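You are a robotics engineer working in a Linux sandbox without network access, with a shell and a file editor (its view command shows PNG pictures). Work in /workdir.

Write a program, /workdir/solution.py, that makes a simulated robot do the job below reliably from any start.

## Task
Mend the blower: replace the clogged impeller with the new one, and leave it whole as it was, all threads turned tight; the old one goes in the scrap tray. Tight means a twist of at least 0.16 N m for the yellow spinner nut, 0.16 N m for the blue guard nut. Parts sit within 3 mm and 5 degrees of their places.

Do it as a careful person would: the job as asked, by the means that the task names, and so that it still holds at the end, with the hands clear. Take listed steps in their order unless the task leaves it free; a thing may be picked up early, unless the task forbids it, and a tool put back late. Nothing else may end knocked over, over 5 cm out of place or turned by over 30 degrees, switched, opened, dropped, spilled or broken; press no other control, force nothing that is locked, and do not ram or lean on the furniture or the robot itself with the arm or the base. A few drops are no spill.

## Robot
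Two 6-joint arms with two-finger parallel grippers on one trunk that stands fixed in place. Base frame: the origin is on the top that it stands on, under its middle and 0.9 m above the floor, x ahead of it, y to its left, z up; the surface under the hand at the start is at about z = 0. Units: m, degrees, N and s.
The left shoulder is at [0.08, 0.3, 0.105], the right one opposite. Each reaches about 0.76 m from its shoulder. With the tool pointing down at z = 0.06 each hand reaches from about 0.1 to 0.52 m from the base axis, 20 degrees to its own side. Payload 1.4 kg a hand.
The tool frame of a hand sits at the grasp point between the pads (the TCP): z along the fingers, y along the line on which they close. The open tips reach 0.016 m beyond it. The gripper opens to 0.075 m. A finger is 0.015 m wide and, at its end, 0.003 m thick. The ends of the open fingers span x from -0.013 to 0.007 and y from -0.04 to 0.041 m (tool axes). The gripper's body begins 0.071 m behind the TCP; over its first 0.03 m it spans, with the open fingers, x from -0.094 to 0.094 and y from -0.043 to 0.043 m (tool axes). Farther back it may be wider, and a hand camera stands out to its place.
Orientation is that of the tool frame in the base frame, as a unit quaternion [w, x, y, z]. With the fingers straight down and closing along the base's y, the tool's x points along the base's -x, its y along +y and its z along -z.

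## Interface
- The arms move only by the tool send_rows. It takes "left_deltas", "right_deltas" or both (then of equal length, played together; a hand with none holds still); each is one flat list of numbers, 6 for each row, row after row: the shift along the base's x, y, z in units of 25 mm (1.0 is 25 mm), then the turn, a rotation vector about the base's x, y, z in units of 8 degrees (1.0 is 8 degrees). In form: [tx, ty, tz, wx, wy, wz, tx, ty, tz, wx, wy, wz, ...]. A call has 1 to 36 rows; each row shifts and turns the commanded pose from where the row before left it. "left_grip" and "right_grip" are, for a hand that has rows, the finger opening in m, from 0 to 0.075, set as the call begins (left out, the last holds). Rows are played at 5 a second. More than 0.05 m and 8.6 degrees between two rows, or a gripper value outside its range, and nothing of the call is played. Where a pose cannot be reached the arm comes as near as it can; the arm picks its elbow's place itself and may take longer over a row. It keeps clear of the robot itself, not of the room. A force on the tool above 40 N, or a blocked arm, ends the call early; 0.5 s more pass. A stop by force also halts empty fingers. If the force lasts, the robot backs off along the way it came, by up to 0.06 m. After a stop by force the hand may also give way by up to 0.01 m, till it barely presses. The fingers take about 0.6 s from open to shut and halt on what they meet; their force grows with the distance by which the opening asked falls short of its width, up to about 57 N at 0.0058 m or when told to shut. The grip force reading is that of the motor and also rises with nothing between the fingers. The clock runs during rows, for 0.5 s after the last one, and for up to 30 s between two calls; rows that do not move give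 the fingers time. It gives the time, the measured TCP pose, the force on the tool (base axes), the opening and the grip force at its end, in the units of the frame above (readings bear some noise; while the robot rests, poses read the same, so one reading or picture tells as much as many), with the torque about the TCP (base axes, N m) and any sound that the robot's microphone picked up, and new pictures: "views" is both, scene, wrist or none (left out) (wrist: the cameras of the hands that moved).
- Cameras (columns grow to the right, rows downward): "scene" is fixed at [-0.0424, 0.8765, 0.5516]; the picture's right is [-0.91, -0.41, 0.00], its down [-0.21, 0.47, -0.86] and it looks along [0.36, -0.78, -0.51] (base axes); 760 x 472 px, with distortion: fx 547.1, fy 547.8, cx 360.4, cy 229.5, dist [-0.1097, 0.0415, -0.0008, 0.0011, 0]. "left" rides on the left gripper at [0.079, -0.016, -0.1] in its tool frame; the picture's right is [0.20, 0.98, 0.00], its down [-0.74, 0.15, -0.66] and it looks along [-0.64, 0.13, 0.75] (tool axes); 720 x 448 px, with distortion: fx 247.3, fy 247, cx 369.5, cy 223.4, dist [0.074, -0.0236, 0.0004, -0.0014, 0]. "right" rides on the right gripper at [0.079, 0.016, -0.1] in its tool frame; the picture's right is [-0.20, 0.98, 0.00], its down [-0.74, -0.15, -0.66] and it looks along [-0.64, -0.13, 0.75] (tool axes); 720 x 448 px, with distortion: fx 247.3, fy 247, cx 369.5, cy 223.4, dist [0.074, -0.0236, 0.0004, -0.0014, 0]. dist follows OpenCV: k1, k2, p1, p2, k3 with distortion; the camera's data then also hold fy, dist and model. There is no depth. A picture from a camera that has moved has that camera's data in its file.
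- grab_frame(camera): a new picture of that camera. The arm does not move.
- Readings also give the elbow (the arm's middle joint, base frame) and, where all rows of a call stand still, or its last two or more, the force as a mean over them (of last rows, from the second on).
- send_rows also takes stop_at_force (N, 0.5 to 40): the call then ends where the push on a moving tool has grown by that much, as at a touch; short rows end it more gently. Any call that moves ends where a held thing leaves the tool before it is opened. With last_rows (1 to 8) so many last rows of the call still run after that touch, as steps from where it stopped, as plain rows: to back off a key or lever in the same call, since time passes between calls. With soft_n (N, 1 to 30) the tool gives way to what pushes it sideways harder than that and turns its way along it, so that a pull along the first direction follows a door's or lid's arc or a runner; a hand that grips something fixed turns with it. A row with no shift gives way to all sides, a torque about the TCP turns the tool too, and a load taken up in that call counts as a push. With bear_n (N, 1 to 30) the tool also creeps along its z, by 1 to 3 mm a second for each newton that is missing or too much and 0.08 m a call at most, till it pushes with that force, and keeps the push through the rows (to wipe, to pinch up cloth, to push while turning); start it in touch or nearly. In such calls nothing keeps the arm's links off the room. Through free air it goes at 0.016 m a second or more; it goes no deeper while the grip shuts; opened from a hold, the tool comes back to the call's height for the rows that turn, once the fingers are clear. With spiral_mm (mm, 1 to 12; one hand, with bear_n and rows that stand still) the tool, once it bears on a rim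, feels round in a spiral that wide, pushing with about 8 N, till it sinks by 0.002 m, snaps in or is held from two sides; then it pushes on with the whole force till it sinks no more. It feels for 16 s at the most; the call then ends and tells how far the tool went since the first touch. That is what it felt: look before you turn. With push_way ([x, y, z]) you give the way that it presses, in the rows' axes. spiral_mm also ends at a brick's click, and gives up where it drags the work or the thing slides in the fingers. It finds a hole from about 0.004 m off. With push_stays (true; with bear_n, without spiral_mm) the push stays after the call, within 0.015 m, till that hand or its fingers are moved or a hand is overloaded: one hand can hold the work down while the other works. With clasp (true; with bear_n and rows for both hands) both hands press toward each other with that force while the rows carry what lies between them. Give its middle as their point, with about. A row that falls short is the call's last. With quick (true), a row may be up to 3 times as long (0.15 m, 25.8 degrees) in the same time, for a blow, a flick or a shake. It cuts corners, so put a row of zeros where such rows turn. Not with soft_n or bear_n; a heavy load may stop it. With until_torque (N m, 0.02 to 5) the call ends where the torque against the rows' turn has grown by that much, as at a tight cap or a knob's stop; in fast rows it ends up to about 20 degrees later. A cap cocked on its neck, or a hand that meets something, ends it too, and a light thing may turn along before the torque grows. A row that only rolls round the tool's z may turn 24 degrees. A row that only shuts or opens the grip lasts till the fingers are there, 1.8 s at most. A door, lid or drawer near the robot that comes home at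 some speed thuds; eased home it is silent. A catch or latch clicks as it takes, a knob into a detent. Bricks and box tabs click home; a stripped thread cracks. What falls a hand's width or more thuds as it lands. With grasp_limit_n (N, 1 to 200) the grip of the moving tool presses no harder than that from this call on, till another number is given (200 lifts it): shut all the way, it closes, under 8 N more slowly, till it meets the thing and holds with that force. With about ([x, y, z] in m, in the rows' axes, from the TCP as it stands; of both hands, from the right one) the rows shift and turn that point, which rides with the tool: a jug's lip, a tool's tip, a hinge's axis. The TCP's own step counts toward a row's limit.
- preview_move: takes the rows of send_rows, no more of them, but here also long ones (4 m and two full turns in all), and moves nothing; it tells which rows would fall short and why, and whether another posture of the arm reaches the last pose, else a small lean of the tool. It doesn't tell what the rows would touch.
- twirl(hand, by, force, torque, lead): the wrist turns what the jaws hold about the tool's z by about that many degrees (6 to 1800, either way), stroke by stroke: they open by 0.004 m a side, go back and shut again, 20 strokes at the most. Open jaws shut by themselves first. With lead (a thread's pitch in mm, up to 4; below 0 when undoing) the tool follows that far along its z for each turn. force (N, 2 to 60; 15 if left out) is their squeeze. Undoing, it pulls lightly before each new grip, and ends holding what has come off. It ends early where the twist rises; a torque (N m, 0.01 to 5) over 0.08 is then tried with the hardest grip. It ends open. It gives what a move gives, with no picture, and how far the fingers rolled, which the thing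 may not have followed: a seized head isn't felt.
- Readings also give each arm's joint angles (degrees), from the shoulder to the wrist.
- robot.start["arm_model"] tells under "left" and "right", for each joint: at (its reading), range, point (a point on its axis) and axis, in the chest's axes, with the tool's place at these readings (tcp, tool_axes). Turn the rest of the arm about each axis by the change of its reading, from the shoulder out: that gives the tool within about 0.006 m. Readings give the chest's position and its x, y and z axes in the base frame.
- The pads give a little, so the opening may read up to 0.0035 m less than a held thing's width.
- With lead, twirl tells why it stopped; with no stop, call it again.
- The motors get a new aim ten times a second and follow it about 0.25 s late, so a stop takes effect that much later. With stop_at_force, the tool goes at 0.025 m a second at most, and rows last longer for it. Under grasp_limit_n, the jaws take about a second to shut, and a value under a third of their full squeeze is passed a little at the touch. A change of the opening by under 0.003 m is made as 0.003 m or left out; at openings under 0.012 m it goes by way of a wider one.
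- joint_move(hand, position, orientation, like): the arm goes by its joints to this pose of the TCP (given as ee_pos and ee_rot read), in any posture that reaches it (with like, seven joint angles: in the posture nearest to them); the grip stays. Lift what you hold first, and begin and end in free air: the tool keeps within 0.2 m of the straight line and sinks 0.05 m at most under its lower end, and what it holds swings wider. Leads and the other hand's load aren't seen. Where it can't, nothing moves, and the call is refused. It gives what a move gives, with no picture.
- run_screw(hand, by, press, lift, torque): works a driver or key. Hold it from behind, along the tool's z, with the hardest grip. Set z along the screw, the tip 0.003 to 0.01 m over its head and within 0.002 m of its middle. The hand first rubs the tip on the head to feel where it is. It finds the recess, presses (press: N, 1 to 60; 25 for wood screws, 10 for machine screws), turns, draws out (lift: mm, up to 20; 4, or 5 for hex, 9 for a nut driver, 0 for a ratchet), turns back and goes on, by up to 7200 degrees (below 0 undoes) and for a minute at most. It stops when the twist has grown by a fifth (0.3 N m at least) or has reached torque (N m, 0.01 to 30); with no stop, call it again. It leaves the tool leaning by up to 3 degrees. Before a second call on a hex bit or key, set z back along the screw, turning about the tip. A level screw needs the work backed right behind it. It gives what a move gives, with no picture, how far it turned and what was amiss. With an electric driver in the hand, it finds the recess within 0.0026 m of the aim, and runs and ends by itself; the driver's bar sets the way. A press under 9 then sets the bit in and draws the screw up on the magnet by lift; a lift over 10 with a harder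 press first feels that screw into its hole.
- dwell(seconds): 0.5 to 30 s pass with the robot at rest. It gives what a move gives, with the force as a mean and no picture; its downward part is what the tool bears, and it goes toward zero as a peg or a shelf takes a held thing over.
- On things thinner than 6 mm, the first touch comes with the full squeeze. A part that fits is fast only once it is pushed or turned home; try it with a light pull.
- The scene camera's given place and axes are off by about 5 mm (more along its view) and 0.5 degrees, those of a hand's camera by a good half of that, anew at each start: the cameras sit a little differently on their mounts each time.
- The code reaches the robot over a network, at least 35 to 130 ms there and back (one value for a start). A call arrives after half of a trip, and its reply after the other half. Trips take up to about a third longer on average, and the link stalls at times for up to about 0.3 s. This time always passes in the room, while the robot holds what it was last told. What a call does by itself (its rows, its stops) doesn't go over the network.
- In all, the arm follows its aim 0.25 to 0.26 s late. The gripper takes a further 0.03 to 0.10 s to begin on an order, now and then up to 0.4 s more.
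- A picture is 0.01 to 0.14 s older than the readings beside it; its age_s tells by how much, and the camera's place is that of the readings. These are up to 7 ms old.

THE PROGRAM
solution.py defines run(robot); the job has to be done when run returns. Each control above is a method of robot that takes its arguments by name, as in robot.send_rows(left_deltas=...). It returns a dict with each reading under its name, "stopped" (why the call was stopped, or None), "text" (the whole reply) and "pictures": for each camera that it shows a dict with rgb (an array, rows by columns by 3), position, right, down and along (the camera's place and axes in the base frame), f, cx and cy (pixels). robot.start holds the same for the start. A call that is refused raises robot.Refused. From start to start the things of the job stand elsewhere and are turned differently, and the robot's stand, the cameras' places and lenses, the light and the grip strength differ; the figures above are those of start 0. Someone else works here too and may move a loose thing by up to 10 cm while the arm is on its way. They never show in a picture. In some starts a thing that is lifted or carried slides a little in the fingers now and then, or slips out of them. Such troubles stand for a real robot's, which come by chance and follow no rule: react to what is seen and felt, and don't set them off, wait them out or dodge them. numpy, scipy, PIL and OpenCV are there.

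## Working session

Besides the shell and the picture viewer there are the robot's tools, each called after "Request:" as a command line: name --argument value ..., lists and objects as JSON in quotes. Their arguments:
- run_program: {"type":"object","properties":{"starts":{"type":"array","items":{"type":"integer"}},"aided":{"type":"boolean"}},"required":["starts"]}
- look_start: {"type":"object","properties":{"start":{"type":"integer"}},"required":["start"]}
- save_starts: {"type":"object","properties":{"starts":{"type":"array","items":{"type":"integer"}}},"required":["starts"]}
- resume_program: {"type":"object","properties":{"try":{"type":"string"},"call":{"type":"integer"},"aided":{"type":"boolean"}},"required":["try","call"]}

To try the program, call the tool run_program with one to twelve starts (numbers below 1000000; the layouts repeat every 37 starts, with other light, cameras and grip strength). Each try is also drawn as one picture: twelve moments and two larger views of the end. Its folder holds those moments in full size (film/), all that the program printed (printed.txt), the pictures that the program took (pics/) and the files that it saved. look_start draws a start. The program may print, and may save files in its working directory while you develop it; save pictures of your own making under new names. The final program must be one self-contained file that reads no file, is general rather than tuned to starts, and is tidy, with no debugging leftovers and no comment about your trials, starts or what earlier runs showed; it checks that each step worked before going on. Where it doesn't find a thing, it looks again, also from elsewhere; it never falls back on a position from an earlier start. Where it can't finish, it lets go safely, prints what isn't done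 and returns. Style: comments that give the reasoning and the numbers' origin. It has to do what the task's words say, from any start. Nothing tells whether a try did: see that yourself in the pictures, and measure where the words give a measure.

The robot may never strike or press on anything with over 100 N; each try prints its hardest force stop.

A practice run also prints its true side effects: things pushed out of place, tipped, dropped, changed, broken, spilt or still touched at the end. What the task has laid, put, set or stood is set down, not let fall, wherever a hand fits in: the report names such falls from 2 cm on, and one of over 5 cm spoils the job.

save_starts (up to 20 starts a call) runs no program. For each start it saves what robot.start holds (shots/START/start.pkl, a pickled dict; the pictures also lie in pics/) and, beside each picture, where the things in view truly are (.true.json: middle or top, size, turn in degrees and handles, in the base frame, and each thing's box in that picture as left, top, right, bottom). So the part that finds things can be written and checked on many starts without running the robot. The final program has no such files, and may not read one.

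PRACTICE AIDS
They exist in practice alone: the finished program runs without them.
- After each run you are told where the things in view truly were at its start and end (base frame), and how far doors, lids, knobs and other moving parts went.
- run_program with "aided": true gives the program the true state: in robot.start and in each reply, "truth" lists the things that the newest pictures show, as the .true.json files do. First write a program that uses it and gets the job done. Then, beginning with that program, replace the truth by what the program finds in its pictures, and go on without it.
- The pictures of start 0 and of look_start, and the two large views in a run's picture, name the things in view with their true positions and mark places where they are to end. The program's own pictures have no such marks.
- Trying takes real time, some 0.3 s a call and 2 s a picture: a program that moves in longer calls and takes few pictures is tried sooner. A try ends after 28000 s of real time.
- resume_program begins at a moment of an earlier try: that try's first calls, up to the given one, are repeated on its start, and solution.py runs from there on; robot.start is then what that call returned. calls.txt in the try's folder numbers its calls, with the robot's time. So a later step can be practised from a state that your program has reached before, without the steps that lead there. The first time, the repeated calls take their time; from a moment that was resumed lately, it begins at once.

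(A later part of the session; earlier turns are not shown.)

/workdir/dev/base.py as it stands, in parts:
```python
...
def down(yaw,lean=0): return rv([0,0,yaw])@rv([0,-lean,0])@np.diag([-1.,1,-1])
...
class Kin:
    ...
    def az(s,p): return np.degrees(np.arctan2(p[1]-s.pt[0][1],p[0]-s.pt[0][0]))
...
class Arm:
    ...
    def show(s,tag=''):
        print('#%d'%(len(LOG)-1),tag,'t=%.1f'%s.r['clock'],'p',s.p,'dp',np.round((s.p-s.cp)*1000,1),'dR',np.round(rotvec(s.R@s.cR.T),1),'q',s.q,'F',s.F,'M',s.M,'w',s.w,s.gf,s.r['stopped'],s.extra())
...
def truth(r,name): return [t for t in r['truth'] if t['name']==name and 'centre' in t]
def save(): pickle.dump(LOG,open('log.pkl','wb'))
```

View /workdir/dev/m.jpg

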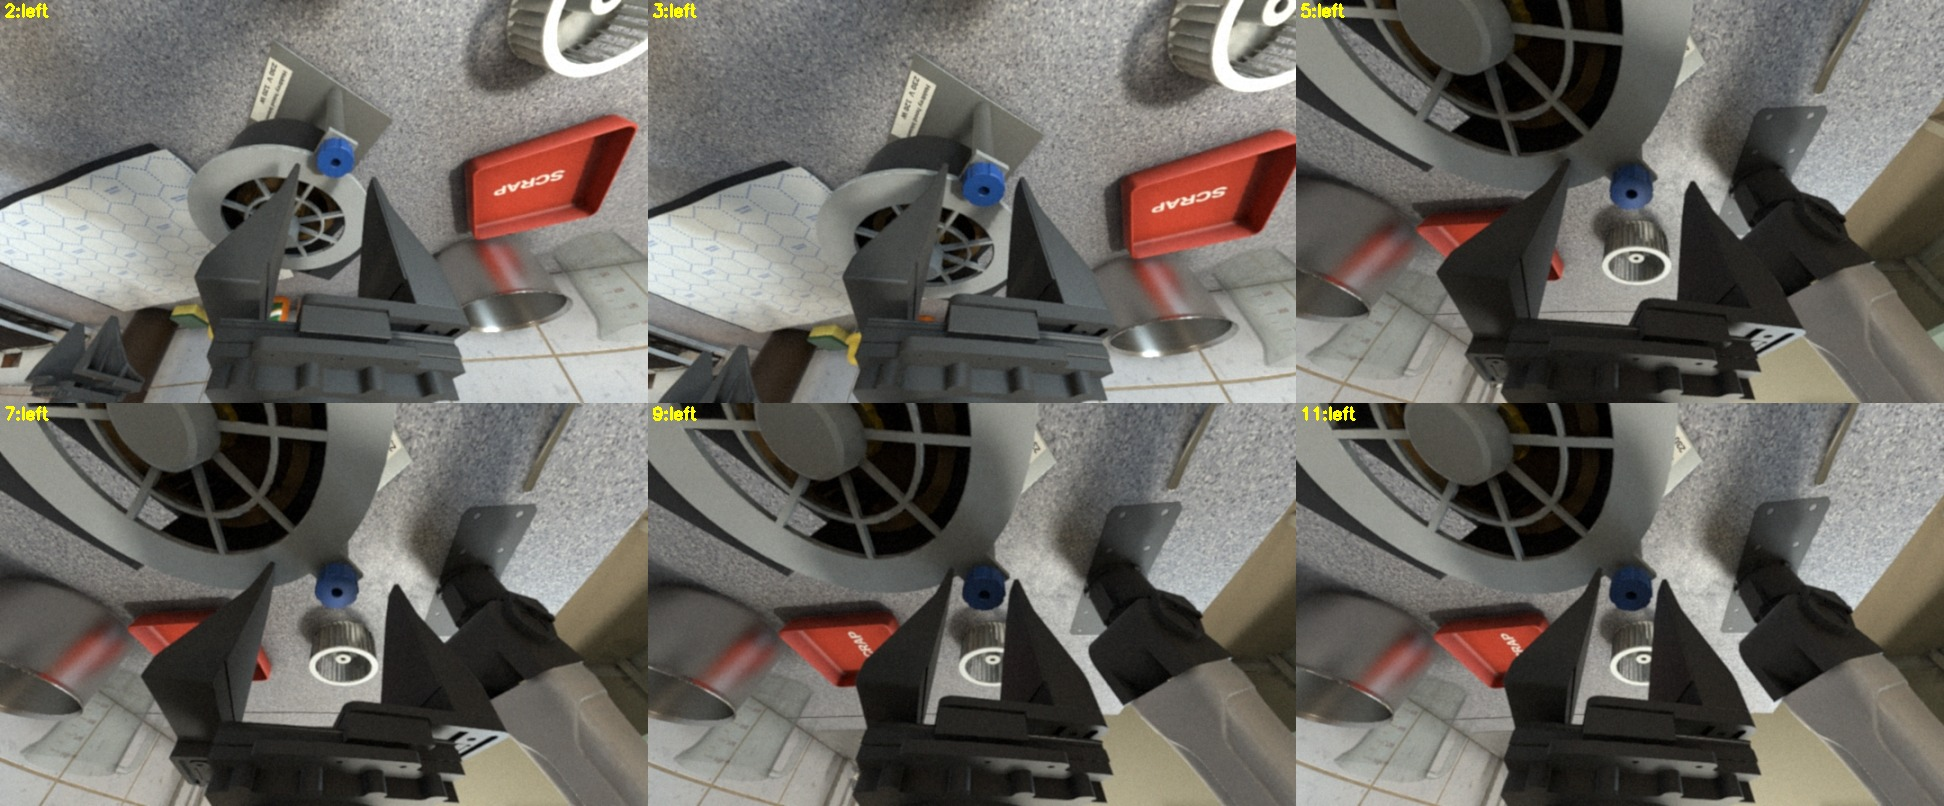

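```bash
cd /workdir; cat > dev/e4.py <<'E'
def run(robot):
    g=np.array(truth(robot.start,'grey inlet guard')[0]['centre']); yaw=truth(robot.start,'grey inlet guard')[0]['yaw']; g[2]=0
    L=Arm(robot,'left' if g[1]>0 else 'right')
    u=np.array([np.cos(np.radians(yaw)),np.sin(np.radians(yaw)),0])*0.098
    n1,n2=sorted([g+u,g-u],key=lambda n:np.linalg.norm((n-L.K.pt[0])[:2]))
    Z=lambda z:np.array([0,0,z])
    def go(p,dyaw,tag,lean=0,**k):
        L.go(p,down(L.K.az(p)+dyaw,lean),**{'views':'wrist','hold':1,**k}); L.show(tag)
    go(L.p*[0.9,1,0]+Z(0.22),0,'up',views='none')
    go(g+Z(0.19),0,'g')
    go(g+Z(0.18),80,'g',grip=0.05)
    go(g+Z(0.18),0,'g',grip=0.026)
    go(g+Z(0.18),-80,'g',grip=0.0)
    go(n2+Z(0.18),0,'n2',grip=0.045)
    go(n1+Z(0.175),0,'n1')
    save()
E
cat dev/base.py dev/e4.py > solution.py
```

```text
(no output)
```

Request:
run_program --starts '[1,2,3,4,5,6,9,23]' --aided true

```text
start 1: the program ran to its end; ended at 18 s after 7 calls; force stops 0; side effects: none; picture: runs/007_start1/film.png
truly, at the start (base frame, m): spare hood blower middle [0.253, 0.128, 0.064], turned -64.0 degrees; new impeller middle [0.215, 0.409, 0.026], turned -31.0 degrees; grey inlet guard middle [0.243, 0.124, 0.128], turned -64.0 degrees; yellow spinner nut middle [0.243, 0.124, 0.093], turned -64.0 degrees; blue guard nut middle [0.2, 0.212, 0.129], turned -64.0 degrees; blue guard nut middle [0.287, 0.036, 0.129], turned -64.0 degrees; clogged impeller middle [0.243, 0.124, 0.075], turned -64.0 degrees; scrap tray top [0.447, 0.447, 0.004], turned -88.0 degrees; new grease filter middle [0.39, -0.293, 0.004], its own corners [[0.212, -0.033, 0.005], [0.212, -0.555, 0.005], [0.569, -0.555, 0.005], [0.569, -0.032, 0.005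]], 100% lying open; new carbon filter middle [0.378, -0.305, 0.002], its own corners [[0.199, -0.045, 0.002], [0.2, -0.567, 0.002], [0.557, -0.567, 0.002], [0.558, -0.044, 0.002]], 100% lying open; scrap tray middle [0.447, 0.447, 0.015], turned -88.0 degrees; saucepan middle [0.635, 0.28, 0.067], turned -90.0 degrees; scrubbing brush middle [0.665, -0.26, 0.042], turned -95.0 degrees; sponge middle [0.655, -0.393, 0.016]; washing-up liquid middle [0.68, -0.14, 0.113], turned -80.0 degrees; measuring jug middle [0.65, 0.56, 0.073], turned 110.0 degrees
truly, at the end (base frame, m): spare hood blower middle [0.253, 0.128, 0.064], turned -64.0 degrees; new impeller middle [0.215, 0.409, 0.026], turned -31.0 degrees; grey inlet guard middle [0.243, 0.124, 0.128], turned -64.0 degrees; yellow spinner nut middle [0.243, 0.124, 0.093], turned -64.0 degrees; blue guard nut middle [0.2, 0.212, 0.129], turned -64.0 degrees; blue guard nut middle [0.287, 0.036, 0.129], turned -64.0 degrees; clogged impeller middle [0.243, 0.124, 0.075], turned -64.0 degrees; scrap tray top [0.447, 0.447, 0.004], turned -88.0 degrees; new grease filter middle [0.39, -0.293, 0.004], its own corners [[0.212, -0.033, 0.005], [0.212, -0.555, 0.005], [0.569, -0.555, 0.005], [0.569, -0.032, 0.005]], 100% lying open; new carbon filter middle [0.378, -0.305, 0.002], its own corners [[0.199, -0.045, 0.002], [0.2, -0.567, 0.002], [0.557, -0.567, 0.002], [0.558, -0.044, 0.002]], 100% lying open; teaspoon middle [0.05, 0.12, 0.007], turned -86.0 degrees; scrubbing brush middle [0.665, -0.26, 0.042], turned -95.0 degrees; sponge middle [0.655, -0.393, 0.016]; washing-up liquid middle [0.68, -0.14, 0.113], turned -80.0 degrees; scrap tray middle [0.447, 0.447, 0.015], turned -88.0 degrees; dial middle [0.7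, -0.05, 0.048], turned to 0.0 degrees (shut 0.0, open 355.0)
truly, parts that move: dial turns from 0 (shut) to 355 (open) degrees: 0 at the start, 0 to 0 on the way, 0 at the end
#1 up t=1.6 p [0.3607 0.2979 0.2209] dp [1.  0.2 0.9] dR [ 0.2 -0.   0.1] q [ 0.4  7.1 73.9 85.  90.1  0. ] F [0.4 0.1 0.9] M [-0.05  0.   -0.01] w 0.075 0.2 None 
#2 g t=3.8 p [0.2415 0.1228 0.1904] dp [-1.5 -1.2  0.4] dR [-0.2  0.1  0. ] q [44.1  1.4 87.4 84.7 89.8  0.2] F [ 1.7 -0.7  1. ] M [0.02 0.   0.02] w 0.075 0.1 None 
#3 g t=6.9 p [0.243  0.1247 0.1792] dp [ 0.   0.7 -0.8] dR [ 0.1 -0.  -0.3] q [34.1 -3.5 95.5 84.6 89.5 69.9] F [-0.3 -1.1  0.9] M [ 0.05 -0.03 -0.01] w 0.05 0.1 None 
#4 g t=9.9 p [0.2423 0.1247 0.1801] dp [-0.7  0.7  0.1] dR [-0.   0.2  0.1] q [43.8  3.1 88.3 84.7 89.8  0. ] F [-0.2  1.3 -1. ] M [0.02 0.01 0.04] w 0.026 0.0 None 
#5 g t=12.9 p [0.2438 0.1247 0.1806] dp [0.8 0.7 0.6] dR [-0.2  0.1 -0. ] q [ 53.4  -3.6  95.3  84.7  90.4 -70.5] F [ 1.7 -0.4  0.8] M [-0.01  0.05  0.02] w 0.0 42.9 None 
#6 n2 t=15.7 p [0.2856 0.0353 0.1795] dp [-0.4 -0.6 -0.5] dR [-0.  -0.1 -0.5] q [49.6 20.7 66.5 84.2 90.  -0.4] F [-1.5  1.  -1.3] M [ 0.01 -0.03  0.01] w 0.0452 0.1 None 
#7 n1 t=17.7 p [0.1995 0.2136 0.1768] dp [-0.5  1.5  1.8] dR [ 0.1 -0.   0.2] q [ 3.190e+01 -1.740e+01  1.066e+02  8.540e+01  9.010e+01 -1.000e-01] F [ 0.6 -0.8  1.5] M [ 0.03 -0.02  0.01] w 0.0452 0.0 None

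start 2: the program ran to its end; ended at 18 s after 7 calls; force stops 0; side effects: none; picture: runs/007_start2/film.png
truly, at the start (base frame, m): spare hood blower middle [0.31, -0.125, 0.064], turned -111.0 degrees; new impeller middle [0.152, 0.094, 0.026], turned -113.0 degrees; grey inlet guard middle [0.3, -0.121, 0.128], turned -111.0 degrees; yellow spinner nut middle [0.3, -0.121, 0.093], turned -111.0 degrees; blue guard nut middle [0.336, -0.03, 0.129], turned -111.0 degrees; blue guard nut middle [0.264, -0.212, 0.129], turned -111.0 degrees; clogged impeller middle [0.3, -0.121, 0.075], turned -111.0 degrees; scrap tray top [0.354, 0.166, 0.004], turned -74.0 degrees; scrap tray middle [0.354, 0.166, 0.015], turned -74.0 degrees; measuring jug middle [0.6, 0.26, 0.073], turned 110.0 degrees; dial middle [0.65, -0.35, 0.048], turned to 0.0 degrees (shut 0.0, open 355.0); washing-up liquid middle [0.63, -0.44, 0.113], turned -80.0 degrees; kitchen timer middle [0.65, -0.35, 0.017], turned -90.0 degrees; new grease filter middle [0.34, -0.593, 0.004], its own corners [[0.162, -0.333, 0.005], [0.162, -0.855, 0.005], [0.519, -0.855, 0.005], [0.519, -0.332, 0.005]], 100% lying open; saucepan middle [0.585, -0.02, 0.067], turned -90.0 degrees; new carbon filter middle [0.328, -0.605, 0.002], its own corners [[0.149, -0.345, 0.002], [0.15, -0.867, 0.002], [0.507, -0.867, 0.002], [0.508, -0.344, 0.002]], 100% lying open
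truly, at the end (base frame, m): spare hood blower middle [0.31, -0.125, 0.064], turned -111.0 degrees; new impeller middle [0.152, 0.094, 0.026], turned -113.0 degrees; grey inlet guard middle [0.3, -0.121, 0.128], turned -111.0 degrees; yellow spinner nut middle [0.3, -0.121, 0.093], turned -111.0 degrees; blue guard nut middle [0.336, -0.03, 0.129], turned -111.0 degrees; blue guard nut middle [0.264, -0.212, 0.129], turned -111.0 degrees; clogged impeller middle [0.3, -0.121, 0.075], turned -111.0 degrees; scrap tray top [0.354, 0.166, 0.004], turned -74.0 degrees; scrap tray middle [0.354, 0.166, 0.015], turned -74.0 degrees; measuring jug middle [0.6, 0.26, 0.073], turned 110.0 degrees; teaspoon middle [0.0, -0.18, 0.007], turned -86.0 degrees; saucepan middle [0.585, -0.02, 0.067], turned -90.0 degrees; new grease filter middle [0.34, -0.593, 0.004], its own corners [[0.162, -0.333, 0.005], [0.162, -0.855, 0.005], [0.519, -0.855, 0.005], [0.519, -0.332, 0.005]], 100% lying open; dial middle [0.65, -0.35, 0.048], turned to 0.0 degrees (shut 0.0, open 355.0); kitchen timer middle [0.65, -0.35, 0.017], turned -90.0 degrees; washing-up liquid middle [0.63, -0.44, 0.113], turned -80.0 degrees
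truly, parts that move: dial turns from 0 (shut) to 355 (open) degrees: 0 at the start, 0 to 0 on the way, 0 at the end
#1 up t=1.4 p [ 0.361  -0.2978  0.2185] dp [ 3.2  0.5 -1.5] dR [-0.  -0.1 -0. ] q [ 0.4  6.9 74.8 84.3 90.   0. ] F [ 1.  -0.7  0.1] M [-0.01  0.04  0.01] w 0.0749 0.0 None 
#2 g t=3.4 p [ 0.2997 -0.1209  0.1925] dp [-0.3  0.1  2.5] dR [ 0.4 -0.2  0.2] q [36.7 10.5 76.6 85.  89.8 -0.2] F [-0.3  0.1  0.3] M [0.01 0.04 0.03] w 0.0749 0.1 None 
#3 g t=6.3 p [ 0.3016 -0.1211  0.1798] dp [ 1.6 -0.1 -0.2] dR [0.1 0.1 0. ] q [ 44.8   6.5  85.1  84.9  90.4 -72. ] F [-1.2 -2.7 -2. ] M [ 0.01  0.05 -0.02] w 0.0502 0.1 None 
#4 g t=9.3 p [ 0.2994 -0.1203  0.1809] dp [-0.6  0.7  0.9] dR [-0.2 -0.2  0.4] q [37.1 12.  77.8 84.6 90.3 -0.1] F [-0.7 -0.3 -0.8] M [ 0.01  0.   -0.02] w 0.0261 0.2 None 
#5 g t=12.3 p [ 0.3002 -0.1199  0.1792] dp [ 0.2  1.1 -0.8] dR [-0.2 -0.1  0.3] q [28.7  6.4 85.4 84.6 89.7 71.6] F [0.8 0.8 0.1] M [0.01 0.02 0.  ] w 0.0 41.2 None 
#6 n2 t=15.5 p [ 0.3347 -0.0303  0.1808] dp [-0.4 -0.8  0.8] dR [ 0.1 -0.2 -0. ] q [44.5 27.5 56.3 84.4 90.1  0. ] F [-2.3 -1.1 -1.1] M [-0.01  0.01 -0.04] w 0.0446 0.0 None 
#7 n1 t=17.6 p [ 0.2644 -0.2125  0.1743] dp [-0.5 -0.  -0.7] dR [-0.3  0.1  0.4] q [23.3 -2.4 95.3 84.8 90.2 -0.2] F [0.4 0.2 0.8] M [-0.01 -0.02  0.01] w 0.0446 0.1 None

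start 3: the program ran to its end; ended at 18 s after 7 calls; force stops 0; side effects: none; picture: runs/007_start3/film.png
truly, at the start (base frame, m): spare hood blower middle [0.343, 0.134, 0.064], turned -125.0 degrees; new impeller middle [0.231, 0.398, 0.026], turned 117.0 degrees; grey inlet guard middle [0.334, 0.14, 0.128], turned -125.0 degrees; yellow spinner nut middle [0.334, 0.14, 0.093], turned -125.0 degrees; blue guard nut middle [0.391, 0.22, 0.129], turned -125.0 degrees; blue guard nut middle [0.278, 0.06, 0.129], turned -125.0 degrees; clogged impeller middle [0.334, 0.14, 0.075], turned -125.0 degrees; scrap tray top [0.43, 0.445, 0.004], turned -87.0 degrees; new grease filter middle [0.39, -0.293, 0.004], its own corners [[0.212, -0.033, 0.005], [0.212, -0.555, 0.005], [0.569, -0.555, 0.005], [0.569, -0.032, 0.005]], 100% lying open; new carbon filter middle [0.378, -0.305, 0.002], its own corners [[0.199, -0.045, 0.002], [0.2, -0.567, 0.002], [0.557, -0.567, 0.002], [0.558, -0.044, 0.002]], 100% lying open; scrap tray middle [0.43, 0.445, 0.015], turned -87.0 degrees; scrubbing brush middle [0.665, -0.26, 0.042], turned -95.0 degrees; saucepan middle [0.635, 0.28, 0.067], turned -90.0 degrees; sponge middle [0.655, -0.393, 0.016]; washing-up liquid middle [0.68, -0.14, 0.113], turned -80.0 degrees; dial middle [0.7, -0.05, 0.048], turned to 0.0 degrees (shut 0.0, open 355.0)
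truly, at the end (base frame, m): spare hood blower middle [0.343, 0.134, 0.064], turned -125.0 degrees; new impeller middle [0.231, 0.398, 0.026], turned 117.0 degrees; grey inlet guard middle [0.334, 0.14, 0.128], turned -125.0 degrees; yellow spinner nut middle [0.334, 0.14, 0.093], turned -125.0 degrees; blue guard nut middle [0.391, 0.22, 0.129], turned -125.0 degrees; blue guard nut middle [0.278, 0.06, 0.129], turned -125.0 degrees; clogged impeller middle [0.334, 0.14, 0.075], turned -125.0 degrees; scrap tray top [0.43, 0.445, 0.004], turned -87.0 degrees; new grease filter middle [0.39, -0.293, 0.004], its own corners [[0.212, -0.033, 0.005], [0.212, -0.555, 0.005], [0.569, -0.555, 0.005], [0.569, -0.032, 0.005]], 100% lying open; new carbon filter middle [0.378, -0.305, 0.002], its own corners [[0.199, -0.045, 0.002], [0.2, -0.567, 0.002], [0.557, -0.567, 0.002], [0.558, -0.044, 0.002]], 100% lying open; scrubbing brush middle [0.665, -0.26, 0.042], turned -95.0 degrees; sponge middle [0.655, -0.393, 0.016]; washing-up liquid middle [0.68, -0.14, 0.113], turned -80.0 degrees; dial middle [0.7, -0.05, 0.048], turned to 0.0 degrees (shut 0.0, open 355.0); kitchen timer middle [0.7, -0.05, 0.017], turned -90.0 degrees
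truly, parts that move: dial turns from 0 (shut) to 355 (open) degrees: 0 at the start, 0 to 0 on the way, 0 at the end
#1 up t=1.5 p [0.3477 0.2191 0.22  ] dp [-1.1 -0.6  0. ] dR [-0.   0.1  0.1] q [15.6  6.6 74.7 84.7 89.9  0.2] F [ 2.1 -0.2  2.3] M [ 0.01  0.04 -0.01] w 0.0751 0.1 None 
#2 g t=3.1 p [0.3327 0.1412 0.1903] dp [-1.3  1.2  0.3] dR [-0.1 -0.  -0.2] q [30.2 13.5 73.5 84.4 90.  -0.3] F [-2.4  1.7 -2.2] M [-0.01 -0.02  0.01] w 0.0751 0.1 None 
#3 g t=6.1 p [0.3337 0.1399 0.1801] dp [-0.3 -0.1  0.1] dR [ 0.2 -0.2 -0.3] q [22.6  9.8 81.3 84.9 89.7 72. ] F [ 1.4 -0.2  2. ] M [-0.02  0.03  0.01] w 0.0499 0.1 None 
#4 g t=9.2 p [0.334  0.14   0.1804] dp [ 0.  -0.   0.4] dR [-0.3 -0.1  0.2] q [30.2 15.2 73.7 84.4 89.8  0.2] F [-2.5  0.1 -1.1] M [ 0.01 -0.02  0.01] w 0.0261 0.0 None 
#5 g t=12.3 p [0.3338 0.1395 0.1792] dp [-0.2 -0.5 -0.8] dR [-0.   0.2  0.1] q [ 38.2   9.9  81.4  84.8  90.4 -72. ] F [-0.9  0.3 -2.3] M [ 0.02 -0.03  0.01] w 0.0 42.5 None 
#6 n2 t=15.8 p [0.3894 0.2207 0.1798] dp [-0.8  0.4 -0.2] dR [ 0.  -0.1  0. ] q [13.6 19.1 68.7 84.1 90.  -0.1] F [-0.1  0.1 -0.4] M [-0.01  0.    0.03] w 0.0455 0.0 None 
#7 n1 t=17.8 p [0.2766 0.0599 0.1754] dp [-1.2  0.2  0.4] dR [-0.2 -0.1 -0.3] q [47.9 17.4 72.2 84.8 89.8 -0.2] F [-0.5  0.7 -0.8] M [0.02 0.01 0.01] w 0.0455 0.2 None

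start 4: the program ran to its end; ended at 18 s after 7 calls; force stops 0; side effects: none; picture: runs/007_start4/film.png
truly, at the start (base frame, m): spare hood blower middle [0.273, -0.119, 0.064], turned -87.0 degrees; new impeller middle [0.172, 0.172, 0.026], turned -178.0 degrees; grey inlet guard middle [0.262, -0.119, 0.128], turned -87.0 degrees; yellow spinner nut middle [0.262, -0.119, 0.093], turned -87.0 degrees; blue guard nut middle [0.258, -0.022, 0.129], turned -87.0 degrees; blue guard nut middle [0.267, -0.217, 0.129], turned -87.0 degrees; clogged impeller middle [0.262, -0.119, 0.075], turned -87.0 degrees; scrap tray top [0.389, 0.187, 0.004], turned -86.0 degrees; scrap tray middle [0.389, 0.187, 0.015], turned -86.0 degrees; measuring jug middle [0.6, 0.31, 0.073], turned 110.0 degrees; washing-up liquid middle [0.63, -0.39, 0.113], turned -80.0 degrees; dial middle [0.65, -0.3, 0.048], turned to 0.0 degrees (shut 0.0, open 355.0); kitchen timer middle [0.65, -0.3, 0.017], turned -90.0 degrees; new grease filter middle [0.34, -0.543, 0.004], its own corners [[0.162, -0.283, 0.005], [0.162, -0.805, 0.005], [0.519, -0.805, 0.005], [0.519, -0.282, 0.005]], 100% lying open; saucepan middle [0.585, 0.03, 0.067], turned -90.0 degrees; new carbon filter middle [0.328, -0.555, 0.002], its own corners [[0.149, -0.295, 0.002], [0.15, -0.817, 0.002], [0.507, -0.817, 0.002], [0.508, -0.294, 0.002]], 100% lying open
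truly, at the end (base frame, m): spare hood blower middle [0.273, -0.119, 0.064], turned -87.0 degrees; new impeller middle [0.172, 0.172, 0.026], turned -178.0 degrees; grey inlet guard middle [0.262, -0.119, 0.128], turned -87.0 degrees; yellow spinner nut middle [0.262, -0.119, 0.093], turned -87.0 degrees; blue guard nut middle [0.258, -0.022, 0.129], turned -87.0 degrees; blue guard nut middle [0.267, -0.217, 0.129], turned -87.0 degrees; clogged impeller middle [0.262, -0.119, 0.075], turned -87.0 degrees; scrap tray top [0.389, 0.187, 0.004], turned -86.0 degrees; scrap tray middle [0.389, 0.187, 0.015], turned -86.0 degrees; measuring jug middle [0.6, 0.31, 0.073], turned 110.0 degrees; saucepan middle [0.585, 0.03, 0.067], turned -90.0 degrees; new grease filter middle [0.34, -0.543, 0.004], its own corners [[0.162, -0.283, 0.005], [0.162, -0.805, 0.005], [0.519, -0.805, 0.005], [0.519, -0.282, 0.005]], 100% lying open; new carbon filter middle [0.328, -0.555, 0.002], its own corners [[0.149, -0.295, 0.002], [0.15, -0.817, 0.002], [0.507, -0.817, 0.002], [0.508, -0.294, 0.002]], 100% lying open; washing-up liquid middle [0.63, -0.39, 0.113], turned -80.0 degrees; dial middle [0.65, -0.3, 0.048], turned to 0.0 degrees (shut 0.0, open 355.0); kitchen timer middle [0.65, -0.3, 0.017], turned -90.0 degrees
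truly, parts that move: dial turns from 0 (shut) to 355 (open) degrees: 0 at the start, 0 to 0 on the way, 0 at the end
#1 up t=1.4 p [ 0.3593 -0.2976  0.2184] dp [ 0.9  0.3 -1.6] dR [ 0.1  0.2 -0.2] q [ 0.4  6.7 74.9 84.6 90.   0.3] F [-1.6  1.3 -2.6] M [-0.01  0.   -0.04] w 0.0749 0.0 None 
#2 g t=3.6 p [ 0.2626 -0.1209  0.1912] dp [ 0.6 -1.9  1.2] dR [-0.1 -0.1  0.1] q [41.6  5.2 83.1 85.2 90.  -0.4] F [1.9 2.1 2.4] M [-0.01  0.04  0.07] w 0.0749 0.1 None 
#3 g t=6.6 p [ 0.2624 -0.1186  0.1809] dp [0.4 0.4 0.9] dR [ 0.2  0.1 -0. ] q [ 50.9   0.7  91.1  85.1  90.3 -71. ] F [1.6 0.1 1. ] M [-0.04 -0.01 -0.01] w 0.05 0.1 None 
#4 g t=9.6 p [ 0.262  -0.1196  0.18  ] dp [ 0.  -0.6  0. ] dR [-0.1 -0.1  0.1] q [41.9  6.9 84.1 85.  90.2 -0.1] F [0.8 0.9 1.1] M [-0.01 -0.02  0.08] w 0.0259 0.0 None 
#5 g t=12.6 p [ 0.2621 -0.12    0.1786] dp [ 0.1 -1.  -1.4] dR [-0.1 -0.   0.3] q [32.7  0.7 91.7 84.9 89.6 70.4] F [0.  0.8 0.6] M [-0.01  0.01  0.04] w 0.0 44.6 None 
#6 n2 t=15.8 p [ 0.2573 -0.0203  0.1803] dp [0.4 0.8 0.3] dR [ 0.2 -0.  -0.4] q [54.7 19.9 67.4 84.6 89.9  0.3] F [-0.7 -1.  -0.9] M [ 0.01 -0.02 -0.03] w 0.0454 0.1 None 
#7 n1 t=17.9 p [ 0.268  -0.2161  0.1752] dp [0.9 0.8 0.2] dR [-0.1  0.  -0.1] q [22.  -2.1 94.8 84.8 90.1  0.2] F [ 0.7  0.3 -0.2] M [-0.01  0.02  0.01] w 0.0454 0.1 None

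start 5: the program ran to its end; ended at 18 s after 7 calls; force stops 0; side effects: none; picture: runs/007_start5/film.png
truly, at the start (base frame, m): spare hood blower middle [0.255, -0.093, 0.064], turned -109.0 degrees; new impeller middle [0.246, 0.205, 0.026], turned 18.0 degrees; grey inlet guard middle [0.245, -0.09, 0.128], turned -109.0 degrees; yellow spinner nut middle [0.245, -0.09, 0.093], turned -109.0 degrees; blue guard nut middle [0.277, 0.003, 0.129], turned -109.0 degrees; blue guard nut middle [0.214, -0.183, 0.129], turned -109.0 degrees; clogged impeller middle [0.245, -0.09, 0.075], turned -109.0 degrees; scrap tray top [0.431, 0.202, 0.004], turned -102.0 degrees; scrap tray middle [0.431, 0.202, 0.015], turned -102.0 degrees; measuring jug middle [0.65, 0.31, 0.073], turned 110.0 degrees; new grease filter middle [0.39, -0.543, 0.004], its own corners [[0.212, -0.283, 0.005], [0.212, -0.805, 0.005], [0.569, -0.805, 0.005], [0.569, -0.282, 0.005]], 100% lying open; new carbon filter middle [0.378, -0.555, 0.002], its own corners [[0.199, -0.295, 0.002], [0.2, -0.817, 0.002], [0.557, -0.817, 0.002], [0.558, -0.294, 0.002]], 100% lying open; washing-up liquid middle [0.68, -0.39, 0.113], turned -80.0 degrees; dial middle [0.7, -0.3, 0.048], turned to 0.0 degrees (shut 0.0, open 355.0); saucepan middle [0.635, 0.03, 0.067], turned -90.0 degrees; kitchen timer middle [0.7, -0.3, 0.017], turned -90.0 degrees
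truly, at the end (base frame, m): spare hood blower middle [0.255, -0.093, 0.064], turned -109.0 degrees; new impeller middle [0.246, 0.205, 0.026], turned 18.0 degrees; grey inlet guard middle [0.245, -0.09, 0.128], turned -109.0 degrees; yellow spinner nut middle [0.245, -0.09, 0.093], turned -109.0 degrees; blue guard nut middle [0.277, 0.003, 0.129], turned -109.0 degrees; blue guard nut middle [0.214, -0.183, 0.129], turned -109.0 degrees; clogged impeller middle [0.245, -0.09, 0.075], turned -109.0 degrees; scrap tray top [0.431, 0.202, 0.004], turned -102.0 degrees; scrap tray middle [0.431, 0.202, 0.015], turned -102.0 degrees; teaspoon middle [0.05, -0.13, 0.007], turned -86.0 degrees; measuring jug middle [0.65, 0.31, 0.073], turned 110.0 degrees; saucepan middle [0.635, 0.03, 0.067], turned -90.0 degrees; new grease filter middle [0.39, -0.543, 0.004], its own corners [[0.212, -0.283, 0.005], [0.212, -0.805, 0.005], [0.569, -0.805, 0.005], [0.569, -0.282, 0.005]], 100% lying open
truly, parts that move: dial turns from 0 (shut) to 355 (open) degrees: 0 at the start, 0 to 0 on the way, 0 at the end
#1 up t=1.4 p [ 0.3575 -0.2997  0.2195] dp [-0.1 -1.4 -0.5] dR [-0.1 -0.3  0.2] q [ 0.1  6.  75.5 84.3 90.  -0.3] F [2.1 0.5 1.8] M [ 0.01 -0.02 -0.03] w 0.075 0.0 None 
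#2 g t=3.8 p [ 0.244  -0.0899  0.1902] dp [-1.   0.1  0.2] dR [0.1 0.  0. ] q [48.7  6.5 81.9 84.5 89.9  0.1] F [-0.9 -1.1 -1.6] M [ 0.04  0.02 -0.02] w 0.075 0.0 None 
#3 g t=6.8 p [ 0.2449 -0.0899  0.1791] dp [-0.1  0.1 -0.9] dR [ 0.1 -0.   0.1] q [ 57.5   1.9  90.3  84.2  90.5 -71.2] F [-1.4 -1.1 -0.7] M [ 0.01  0.02 -0.03] w 0.05 0.1 None 
#4 g t=9.8 p [ 0.2455 -0.0901  0.1793] dp [ 0.5 -0.1 -0.7] dR [-0.2 -0.2  0.1] q [48.7  8.5 82.4 84.5 90.3  0. ] F [-0.9 -0.7 -1.9] M [0.02 0.07 0.03] w 0.026 0.1 None 
#5 g t=12.8 p [ 0.245  -0.0892  0.18  ] dp [0.  0.8 0. ] dR [-0.3 -0.1  0.6] q [40.   2.2 89.8 84.6 89.7 71. ] F [-2.7 -1.  -2.2] M [ 0.01 -0.05  0.02] w 0.0 40.4 None 
#6 n2 t=15.8 p [0.2765 0.0027 0.1797] dp [-0.4  0.  -0.3] dR [-0.  -0.1 -0.1] q [54.5 25.2 60.  84.3 90.1  0.3] F [-1.4 -2.  -0.6] M [ 0.   -0.01 -0.01] w 0.0454 0.1 None 
#7 n1 t=17.8 p [ 0.2127 -0.1824  0.1751] dp [-0.4  0.3  0.1] dR [-0.  -0.1  0.1] q [ 37.7  -9.9 101.6  84.7  90.1   0.2] F [ 1.1  0.9 -0.2] M [-0.04  0.    0.04] w 0.0454 0.0 None

start 6: the program ran to its end; ended at 18 s after 7 calls; force stops 0; side effects: none; picture: runs/007_start6/film.png
truly, at the start (base frame, m): spare hood blower middle [0.295, -0.117, 0.064], turned -83.0 degrees; new impeller middle [0.152, 0.16, 0.026], turned -113.0 degrees; grey inlet guard middle [0.285, -0.118, 0.128], turned -83.0 degrees; yellow spinner nut middle [0.285, -0.118, 0.093], turned -83.0 degrees; blue guard nut middle [0.273, -0.021, 0.129], turned -83.0 degrees; blue guard nut middle [0.297, -0.215, 0.129], turned -83.0 degrees; clogged impeller middle [0.285, -0.118, 0.075], turned -83.0 degrees; scrap tray top [0.354, 0.126, 0.004], turned -98.0 degrees; measuring jug middle [0.6, 0.31, 0.073], turned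 110.0 degrees; scrap tray middle [0.354, 0.126, 0.015], turned -98.0 degrees; washing-up liquid middle [0.63, -0.39, 0.113], turned -80.0 degrees; dial middle [0.65, -0.3, 0.048], turned to 0.0 degrees (shut 0.0, open 355.0); kitchen timer middle [0.65, -0.3, 0.017], turned -90.0 degrees; new grease filter middle [0.34, -0.543, 0.004], its own corners [[0.162, -0.283, 0.005], [0.162, -0.805, 0.005], [0.519, -0.805, 0.005], [0.519, -0.282, 0.005]], 100% lying open; saucepan middle [0.585, 0.03, 0.067], turned -90.0 degrees; new carbon filter middle [0.328, -0.555, 0.002], its own corners [[0.149, -0.295, 0.002], [0.15, -0.817, 0.002], [0.507, -0.817, 0.002], [0.508, -0.294, 0.002]], 100% lying open
truly, at the end (base frame, m): spare hood blower middle [0.295, -0.117, 0.064], turned -83.0 degrees; new impeller middle [0.152, 0.16, 0.026], turned -113.0 degrees; grey inlet guard middle [0.285, -0.118, 0.128], turned -83.0 degrees; yellow spinner nut middle [0.285, -0.118, 0.093], turned -83.0 degrees; blue guard nut middle [0.273, -0.021, 0.129], turned -83.0 degrees; blue guard nut middle [0.297, -0.215, 0.129], turned -83.0 degrees; clogged impeller middle [0.285, -0.118, 0.075], turned -83.0 degrees; scrap tray top [0.354, 0.126, 0.004], turned -98.0 degrees; measuring jug middle [0.6, 0.31, 0.073], turned 110.0 degrees; scrap tray middle [0.354, 0.126, 0.015], turned -98.0 degrees; saucepan middle [0.585, 0.03, 0.067], turned -90.0 degrees; teaspoon middle [0.0, -0.13, 0.007], turned -86.0 degrees; new grease filter middle [0.34, -0.543, 0.004], its own corners [[0.162, -0.283, 0.005], [0.162, -0.805, 0.005], [0.519, -0.805, 0.005], [0.519, -0.282, 0.005]], 100% lying open; new carbon filter middle [0.328, -0.555, 0.002], its own corners [[0.149, -0.295, 0.002],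 [0.15, -0.817, 0.002], [0.507, -0.817, 0.002], [0.508, -0.294, 0.002]], 100% lying open; dial middle [0.65, -0.3, 0.048], turned to 0.0 degrees (shut 0.0, open 355.0); washing-up liquid middle [0.63, -0.39, 0.113], turned -80.0 degrees
truly, parts that move: dial turns from 0 (shut) to 355 (open) degrees: 0 at the start, 0 to 0 on the way, 0 at the end
#1 up t=1.4 p [ 0.3584 -0.2985  0.2197] dp [ 0.3 -0.4 -0.3] dR [ 0.1 -0.  -0. ] q [ 0.2  6.5 74.9 84.7 89.9 -0.1] F [ 0.2  0.4 -1.6] M [ 0.   -0.01  0.02] w 0.075 0.1 None 
#2 g t=3.4 p [ 0.2845 -0.1181  0.1906] dp [-0.5 -0.1  0.6] dR [0.1 0.1 0.1] q [38.9  8.8 79.2 85.  89.8 -0.2] F [-0.4 -0.6 -0.6] M [-0.01  0.01  0.03] w 0.075 0.0 None 
#3 g t=6.3 p [ 0.285  -0.1182  0.1797] dp [ 0.  -0.2 -0.3] dR [ 0.   0.2 -0.3] q [ 47.4   4.2  87.7  84.8  90.3 -71.4] F [0.5 1.3 1.8] M [-0.02  0.02 -0.03] w 0.05 0.0 None 
#4 g t=9.3 p [ 0.2845 -0.1179  0.1803] dp [-0.5  0.1  0.3] dR [-0.1 -0.   0.3] q [39.1 10.1 80.2 84.7 90.1 -0.2] F [-1.2 -1.  -0.8] M [ 0.01 -0.02 -0.01] w 0.026 0.1 None 
#5 g t=12.3 p [ 0.2852 -0.1177  0.1791] dp [ 0.2  0.3 -0.9] dR [ 0.  -0.1  0.2] q [30.4  4.2 87.9 84.5 89.4 71.2] F [1.3 0.9 0.1] M [-0.01 -0.02  0.02] w 0.0 45.3 None 
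#6 n2 t=15.5 p [ 0.2732 -0.0198  0.1788] dp [ 0.1  0.9 -1.2] dR [ 0.  -0.2 -0.1] q [52.8 21.8 65.1 84.5 90.1  0.3] F [-1.1 -2.7 -1.9] M [ 0.02 -0.02  0.  ] w 0.0455 0.0 None 
#7 n1 t=17.6 p [ 0.2967 -0.2153  0.1745] dp [-0.2 -0.  -0.5] dR [-0.1 -0.1  0. ] q [19.8  3.8 89.  84.7 90.1  0. ] F [ 1.7  0.  -0.6] M [-0.02 -0.02  0.01] w 0.0455 0.2 None

start 9: the program ran to its end; ended at 17 s after 7 calls; force stops 0; side effects: none; picture: runs/007_start9/film.png
truly, at the start (base frame, m): spare hood blower middle [0.389, 0.156, 0.064], turned -111.0 degrees; new impeller middle [0.202, 0.432, 0.026], turned 168.0 degrees; grey inlet guard middle [0.38, 0.159, 0.128], turned -111.0 degrees; yellow spinner nut middle [0.38, 0.159, 0.093], turned -111.0 degrees; blue guard nut middle [0.415, 0.251, 0.129], turned -111.0 degrees; blue guard nut middle [0.344, 0.068, 0.129], turned -111.0 degrees; clogged impeller middle [0.38, 0.159, 0.075], turned -111.0 degrees; scrap tray top [0.417, 0.443, 0.004], turned -91.0 degrees; new grease filter middle [0.39, -0.293, 0.004], its own corners [[0.212, -0.033, 0.005], [0.212, -0.555, 0.005], [0.569, -0.555, 0.005], [0.569, -0.032, 0.005]], 100% lying open; new carbon filter middle [0.378, -0.305, 0.002], its own corners [[0.199, -0.045, 0.002], [0.2, -0.567, 0.002], [0.557, -0.567, 0.002], [0.558, -0.044, 0.002]], 100% lying open; scrap tray middle [0.417, 0.443, 0.015], turned -91.0 degrees; scrubbing brush middle [0.665, -0.26, 0.042], turned -95.0 degrees; sponge middle [0.655, -0.393, 0.016]; washing-up liquid middle [0.68, -0.14, 0.113], turned -80.0 degrees; saucepan middle [0.635, 0.28, 0.067], turned -90.0 degrees; teaspoon middle [0.05, 0.12, 0.007], turned -86.0 degrees
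truly, at the end (base frame, m): spare hood blower middle [0.389, 0.156, 0.064], turned -111.0 degrees; new impeller middle [0.202, 0.432, 0.026], turned 168.0 degrees; grey inlet guard middle [0.38, 0.159, 0.128], turned -111.0 degrees; yellow spinner nut middle [0.38, 0.159, 0.093], turned -111.0 degrees; blue guard nut middle [0.415, 0.251, 0.129], turned -111.0 degrees; blue guard nut middle [0.344, 0.068, 0.129], turned -111.0 degrees; clogged impeller middle [0.38, 0.159, 0.075], turned -111.0 degrees; scrap tray top [0.417, 0.443, 0.004], turned -91.0 degrees; new grease filter middle [0.39, -0.293, 0.004], its own corners [[0.212, -0.033, 0.005], [0.212, -0.555, 0.005], [0.569, -0.555, 0.005], [0.569, -0.032, 0.005]], 100% lying open; new carbon filter middle [0.378, -0.305, 0.002], its own corners [[0.199, -0.045, 0.002], [0.2, -0.567, 0.002], [0.557, -0.567, 0.002], [0.558, -0.044, 0.002]], 100% lying open; scrap tray middle [0.417, 0.443, 0.015], turned -91.0 degrees; saucepan middle [0.635, 0.28, 0.067], turned -90.0 degrees; scrubbing brush middle [0.665, -0.26, 0.042], turned -95.0 degrees; sponge middle [0.655, -0.393, 0.016]; washing-up liquid middle [0.68, -0.14, 0.113], turned -80.0 degrees; measuring jug middle [0.65, 0.56, 0.073], turned 110.0 degrees
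truly, parts that move: dial turns from 0 (shut) to 355 (open) degrees: 0 at the start, 0 to 0 on the way, 0 at the end
#1 up t=1.4 p [0.2749 0.2992 0.2162] dp [-1.3  1.4 -3.8] dR [-0.1 -0.1  0.2] q [  0.2 -12.6  93.7  83.8  89.9  -0.1] F [ 0.9 -0.1  0.8] M [ 0.02  0.   -0.01] w 0.0749 0.0 None 
#2 g t=3.4 p [0.3786 0.1571 0.1891] dp [-1.4 -1.9 -0.9] dR [-0.2 -0.1 -0. ] q [24.1 19.6 65.8 84.  90.   0.3] F [-1.5  0.1 -0.2] M [-0.03 -0.01  0.01] w 0.0749 0.0 None 
#3 g t=6.4 p [0.3807 0.1587 0.18  ] dp [ 0.7 -0.3  0. ] dR [ 0.   0.1 -0.1] q [16.6 16.2 73.5 85.  89.4 72.8] F [ 0.4 -0.1 -0.7] M [-0.03 -0.03 -0.01] w 0.05 0.0 None 
#4 g t=9.4 p [0.38   0.1596 0.1792] dp [ 0.   0.6 -0.8] dR [0.  0.1 0.4] q [23.7 21.5 65.6 84.5 90.   0.3] F [-1.4  1.  -1. ] M [0.01 0.02 0.06] w 0.0259 0.1 None 
#5 g t=12.4 p [0.3795 0.1591 0.1799] dp [-0.5  0.1 -0.1] dR [-0.   0.1  0.2] q [ 31.   15.9  73.9  84.8  90.6 -72.6] F [-0.8  1.2 -1.7] M [-0.03 -0.05  0.04] w 0.0 39.1 None 
#6 n2 t=15.0 p [0.3461 0.0686 0.1794] dp [ 1.2  1.1 -0.6] dR [ 0.2 -0.  -0.3] q [39.  24.6 61.  84.4 90.  -0.4] F [-2.2  2.4 -1.6] M [ 0.    0.   -0.01] w 0.0448 0.1 None 
#7 n1 t=17.0 p [0.4149 0.252  0.1748] dp [-0.2  1.5 -0.2] dR [ 0.1 -0.  -0. ] q [ 7.8 23.2 64.  84.2 90.1 -0.1] F [ 2.7 -0.4  1.7] M [ 0.02  0.01 -0.01] w 0.0448 0.1 None

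start 23: the program ran to its end; ended at 18 s after 7 calls; force stops 0; side effects: none; picture: runs/007_start23/film.png
truly, at the start (base frame, m): spare hood blower middle [0.388, -0.129, 0.064], turned -101.0 degrees; new impeller middle [0.207, 0.143, 0.026], turned -142.0 degrees; grey inlet guard middle [0.378, -0.127, 0.128], turned -101.0 degrees; yellow spinner nut middle [0.378, -0.127, 0.093], turned -101.0 degrees; blue guard nut middle [0.397, -0.031, 0.129], turned -101.0 degrees; blue guard nut middle [0.359, -0.223, 0.129], turned -101.0 degrees; clogged impeller middle [0.378, -0.127, 0.075], turned -101.0 degrees; scrap tray top [0.402, 0.128, 0.004], turned -116.0 degrees; scrap tray middle [0.402, 0.128, 0.015], turned -116.0 degrees; measuring jug middle [0.65, 0.31, 0.073], turned 110.0 degrees; new grease filter middle [0.39, -0.543, 0.004], its own corners [[0.212, -0.283, 0.005], [0.212, -0.805, 0.005], [0.569, -0.805, 0.005], [0.569, -0.282, 0.005]], 100% lying open; new carbon filter middle [0.378, -0.555, 0.002], its own corners [[0.199, -0.295, 0.002], [0.2, -0.817, 0.002], [0.557, -0.817, 0.002], [0.558, -0.294, 0.002]], 100% lying open; washing-up liquid middle [0.68, -0.39, 0.113], turned -80.0 degrees; dial middle [0.7, -0.3, 0.048], turned to 0.0 degrees (shut 0.0, open 355.0); kitchen timer middle [0.7, -0.3, 0.017], turned -90.0 degrees; saucepan middle [0.635, 0.03, 0.067], turned -90.0 degrees
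truly, at the end (base frame, m): spare hood blower middle [0.388, -0.129, 0.064], turned -101.0 degrees; new impeller middle [0.207, 0.143, 0.026], turned -142.0 degrees; grey inlet guard middle [0.378, -0.127, 0.128], turned -101.0 degrees; yellow spinner nut middle [0.378, -0.127, 0.093], turned -101.0 degrees; blue guard nut middle [0.397, -0.031, 0.129], turned -101.0 degrees; blue guard nut middle [0.359, -0.223, 0.129], turned -101.0 degrees; clogged impeller middle [0.378, -0.127, 0.075], turned -101.0 degrees; scrap tray top [0.402, 0.128, 0.004], turned -116.0 degrees; scrap tray middle [0.402, 0.128, 0.015], turned -116.0 degrees; measuring jug middle [0.65, 0.31, 0.073], turned 110.0 degrees; saucepan middle [0.635, 0.03, 0.067], turned -90.0 degrees; new grease filter middle [0.39, -0.543, 0.004], its own corners [[0.212, -0.283, 0.005], [0.212, -0.805, 0.005], [0.569, -0.805, 0.005], [0.569, -0.282, 0.005]], 100% lying open; teaspoon middle [0.05, -0.13, 0.007], turned -86.0 degrees; washing-up liquid middle [0.68, -0.39, 0.113], turned -80.0 degrees; dial middle [0.7, -0.3, 0.048], turned to 0.0 degrees (shut 0.0, open 355.0); new carbon filter middle [0.378, -0.555, 0.002], its own corners [[0.199, -0.295, 0.002], [0.2, -0.817, 0.002], [0.557, -0.817, 0.002], [0.558, -0.294, 0.002]], 100% lying open
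truly, parts that move: dial turns from 0 (shut) to 355 (open) degrees: 0 at the start, 0 to 0 on the way, 0 at the end
#1 up t=1.4 p [ 0.3631 -0.2981  0.2205] dp [3.5 0.  0.5] dR [-0.  -0.6 -0. ] q [ 0.4  7.  74.2 84.2 90.1  0.1] F [ 1.4 -0.6  0.4] M [ 0.02 -0.06  0.  ] w 0.0749 0.2 None 
#2 g t=3.4 p [ 0.383  -0.124   0.1903] dp [5.  3.  0.3] dR [ 0.7 -1.6 -0. ] q [28.6 21.8 62.5 82.6 90.1  0.1] F [-1.9 -2.1 -3.1] M [ 0.1  -0.1  -0.04] w 0.0749 0.1 None 
#3 g t=6.4 p [ 0.3824 -0.1243  0.1798] dp [ 4.4  2.7 -0.2] dR [ 0.4 -0.8 -0. ] q [ 35.6  18.1  71.1  83.4  90.8 -73. ] F [2.2 1.1 1.1] M [ 0.04 -0.09 -0.03] w 0.0502 0.0 None 
#4 g t=9.4 p [ 0.3871 -0.1232  0.1804] dp [9.1 3.8 0.4] dR [ 1.  -2.   0.4] q [28.5 23.7 62.1 82.5 90.  -0.5] F [-2.  -1.  -2.7] M [ 0.14 -0.18  0.03] w 0.0261 0.0 None 
#5 g t=12.4 p [ 0.3816 -0.126   0.1796] dp [ 3.6  1.  -0.4] dR [ 0.3 -0.9  0.2] q [21.5 17.7 71.7 83.1 89.2 72.8] F [-0.1  0.3  1.2] M [ 0.04 -0.1   0.  ] w 0.0 42.4 None 
#6 n2 t=15.8 p [ 0.4092 -0.0208  0.1829] dp [12.5 10.   2.9] dR [ 2.6 -3.1 -0.1] q [38.6 35.7 43.8 80.  89.9  0. ] F [-4.5 -3.3 -4. ] M [ 0.23 -0.28  0.01] w 0.0455 0.1 None 
#7 n1 t=18.0 p [ 0.3621 -0.2225  0.1739] dp [ 2.8  0.7 -1.1] dR [ 0.1 -0.5 -0. ] q [14.4 14.6 76.2 83.6 90.   0. ] F [ 0.9  0.  -1.1] M [ 0.04 -0.02  0.01] w 0.0455 0.1 None
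```

```bash
cd /workdir; ls -ld --time-style=full-iso runs/*; ls -l --time-style=full-iso runs/*/log.pkl; df -h /workdir
```

```text
drwxr-xr-x 3 agent agent 4096 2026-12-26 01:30:30.792306323 +0000 runs/002_start1
drwxr-xr-x 4 agent agent 4096 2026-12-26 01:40:37.772331924 +0000 runs/004_start0
drwxr-xr-x 4 agent agent 4096 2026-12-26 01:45:34.568344443 +0000 runs/005_start0
drwxr-xr-x 4 agent agent 4096 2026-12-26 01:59:38.736380048 +0000 runs/006_start0
drwxr-xr-x 4 agent agent 4096 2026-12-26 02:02:02.116386096 +0000 runs/007_start1
drwxr-xr-x 4 agent agent 4096 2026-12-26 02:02:39.324387665 +0000 runs/007_start2
drwxr-xr-x 4 agent agent 4096 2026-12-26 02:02:35.380387499 +0000 runs/007_start23
drwxr-xr-x 4 agent agent 4096 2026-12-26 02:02:03.920386172 +0000 runs/007_start3
drwxr-xr-x 4 agent agent 4096 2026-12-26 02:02:05.656386245 +0000 runs/007_start4
drwxr-xr-x 4 agent agent 4096 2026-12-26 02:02:37.180387575 +0000 runs/007_start5
drwxr-xr-x 4 agent agent 4096 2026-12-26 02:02:05.076386221 +0000 runs/007_start6
drwxr-xr-x 4 agent agent 4096 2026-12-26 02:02:29.512387251 +0000 runs/007_start9
-rw-r--r-- 1 agent agent 23220675 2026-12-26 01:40:28.788331545 +0000 runs/004_start0/log.pkl
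-rw-r--r-- 1 agent agent 27560174 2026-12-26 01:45:19.836343821 +0000 runs/005_start0/log.pkl
-rw-r--r-- 1 agent agent  8875026 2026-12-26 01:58:56.048378248 +0000 runs/006_start0/log.pkl
-rw-r--r-- 1 agent agent  8861722 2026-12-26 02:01:51.956385667 +0000 runs/007_start1/log.pkl
-rw-r--r-- 1 agent agent  8856721 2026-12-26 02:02:28.244387198 +0000 runs/007_start2/log.pkl
-rw-r--r-- 1 agent agent  8859974 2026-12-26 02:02:22.752386966 +0000 runs/007_start23/log.pkl
-rw-r--r-- 1 agent agent  8861590 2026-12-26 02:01:52.920385708 +0000 runs/007_start3/log.pkl
-rw-r--r-- 1 agent agent  8856007 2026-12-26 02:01:53.860385748 +0000 runs/007_start4/log.pkl
-rw-r--r-- 1 agent agent  8855399 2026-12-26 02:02:25.684387090 +0000 runs/007_start5/log.pkl
-rw-r--r-- 1 agent agent  8857500 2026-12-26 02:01:53.708385741 +0000 runs/007_start6/log.pkl
-rw-r--r-- 1 agent agent  8861737 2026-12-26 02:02:18.208386775 +0000 runs/007_start9/log.pkl
Filesystem      Size  Used Avail Use% Mounted on
/dev/vda        252G  1.8G   80G   3% /
```

View /workdir/runs/007_start23/film.png

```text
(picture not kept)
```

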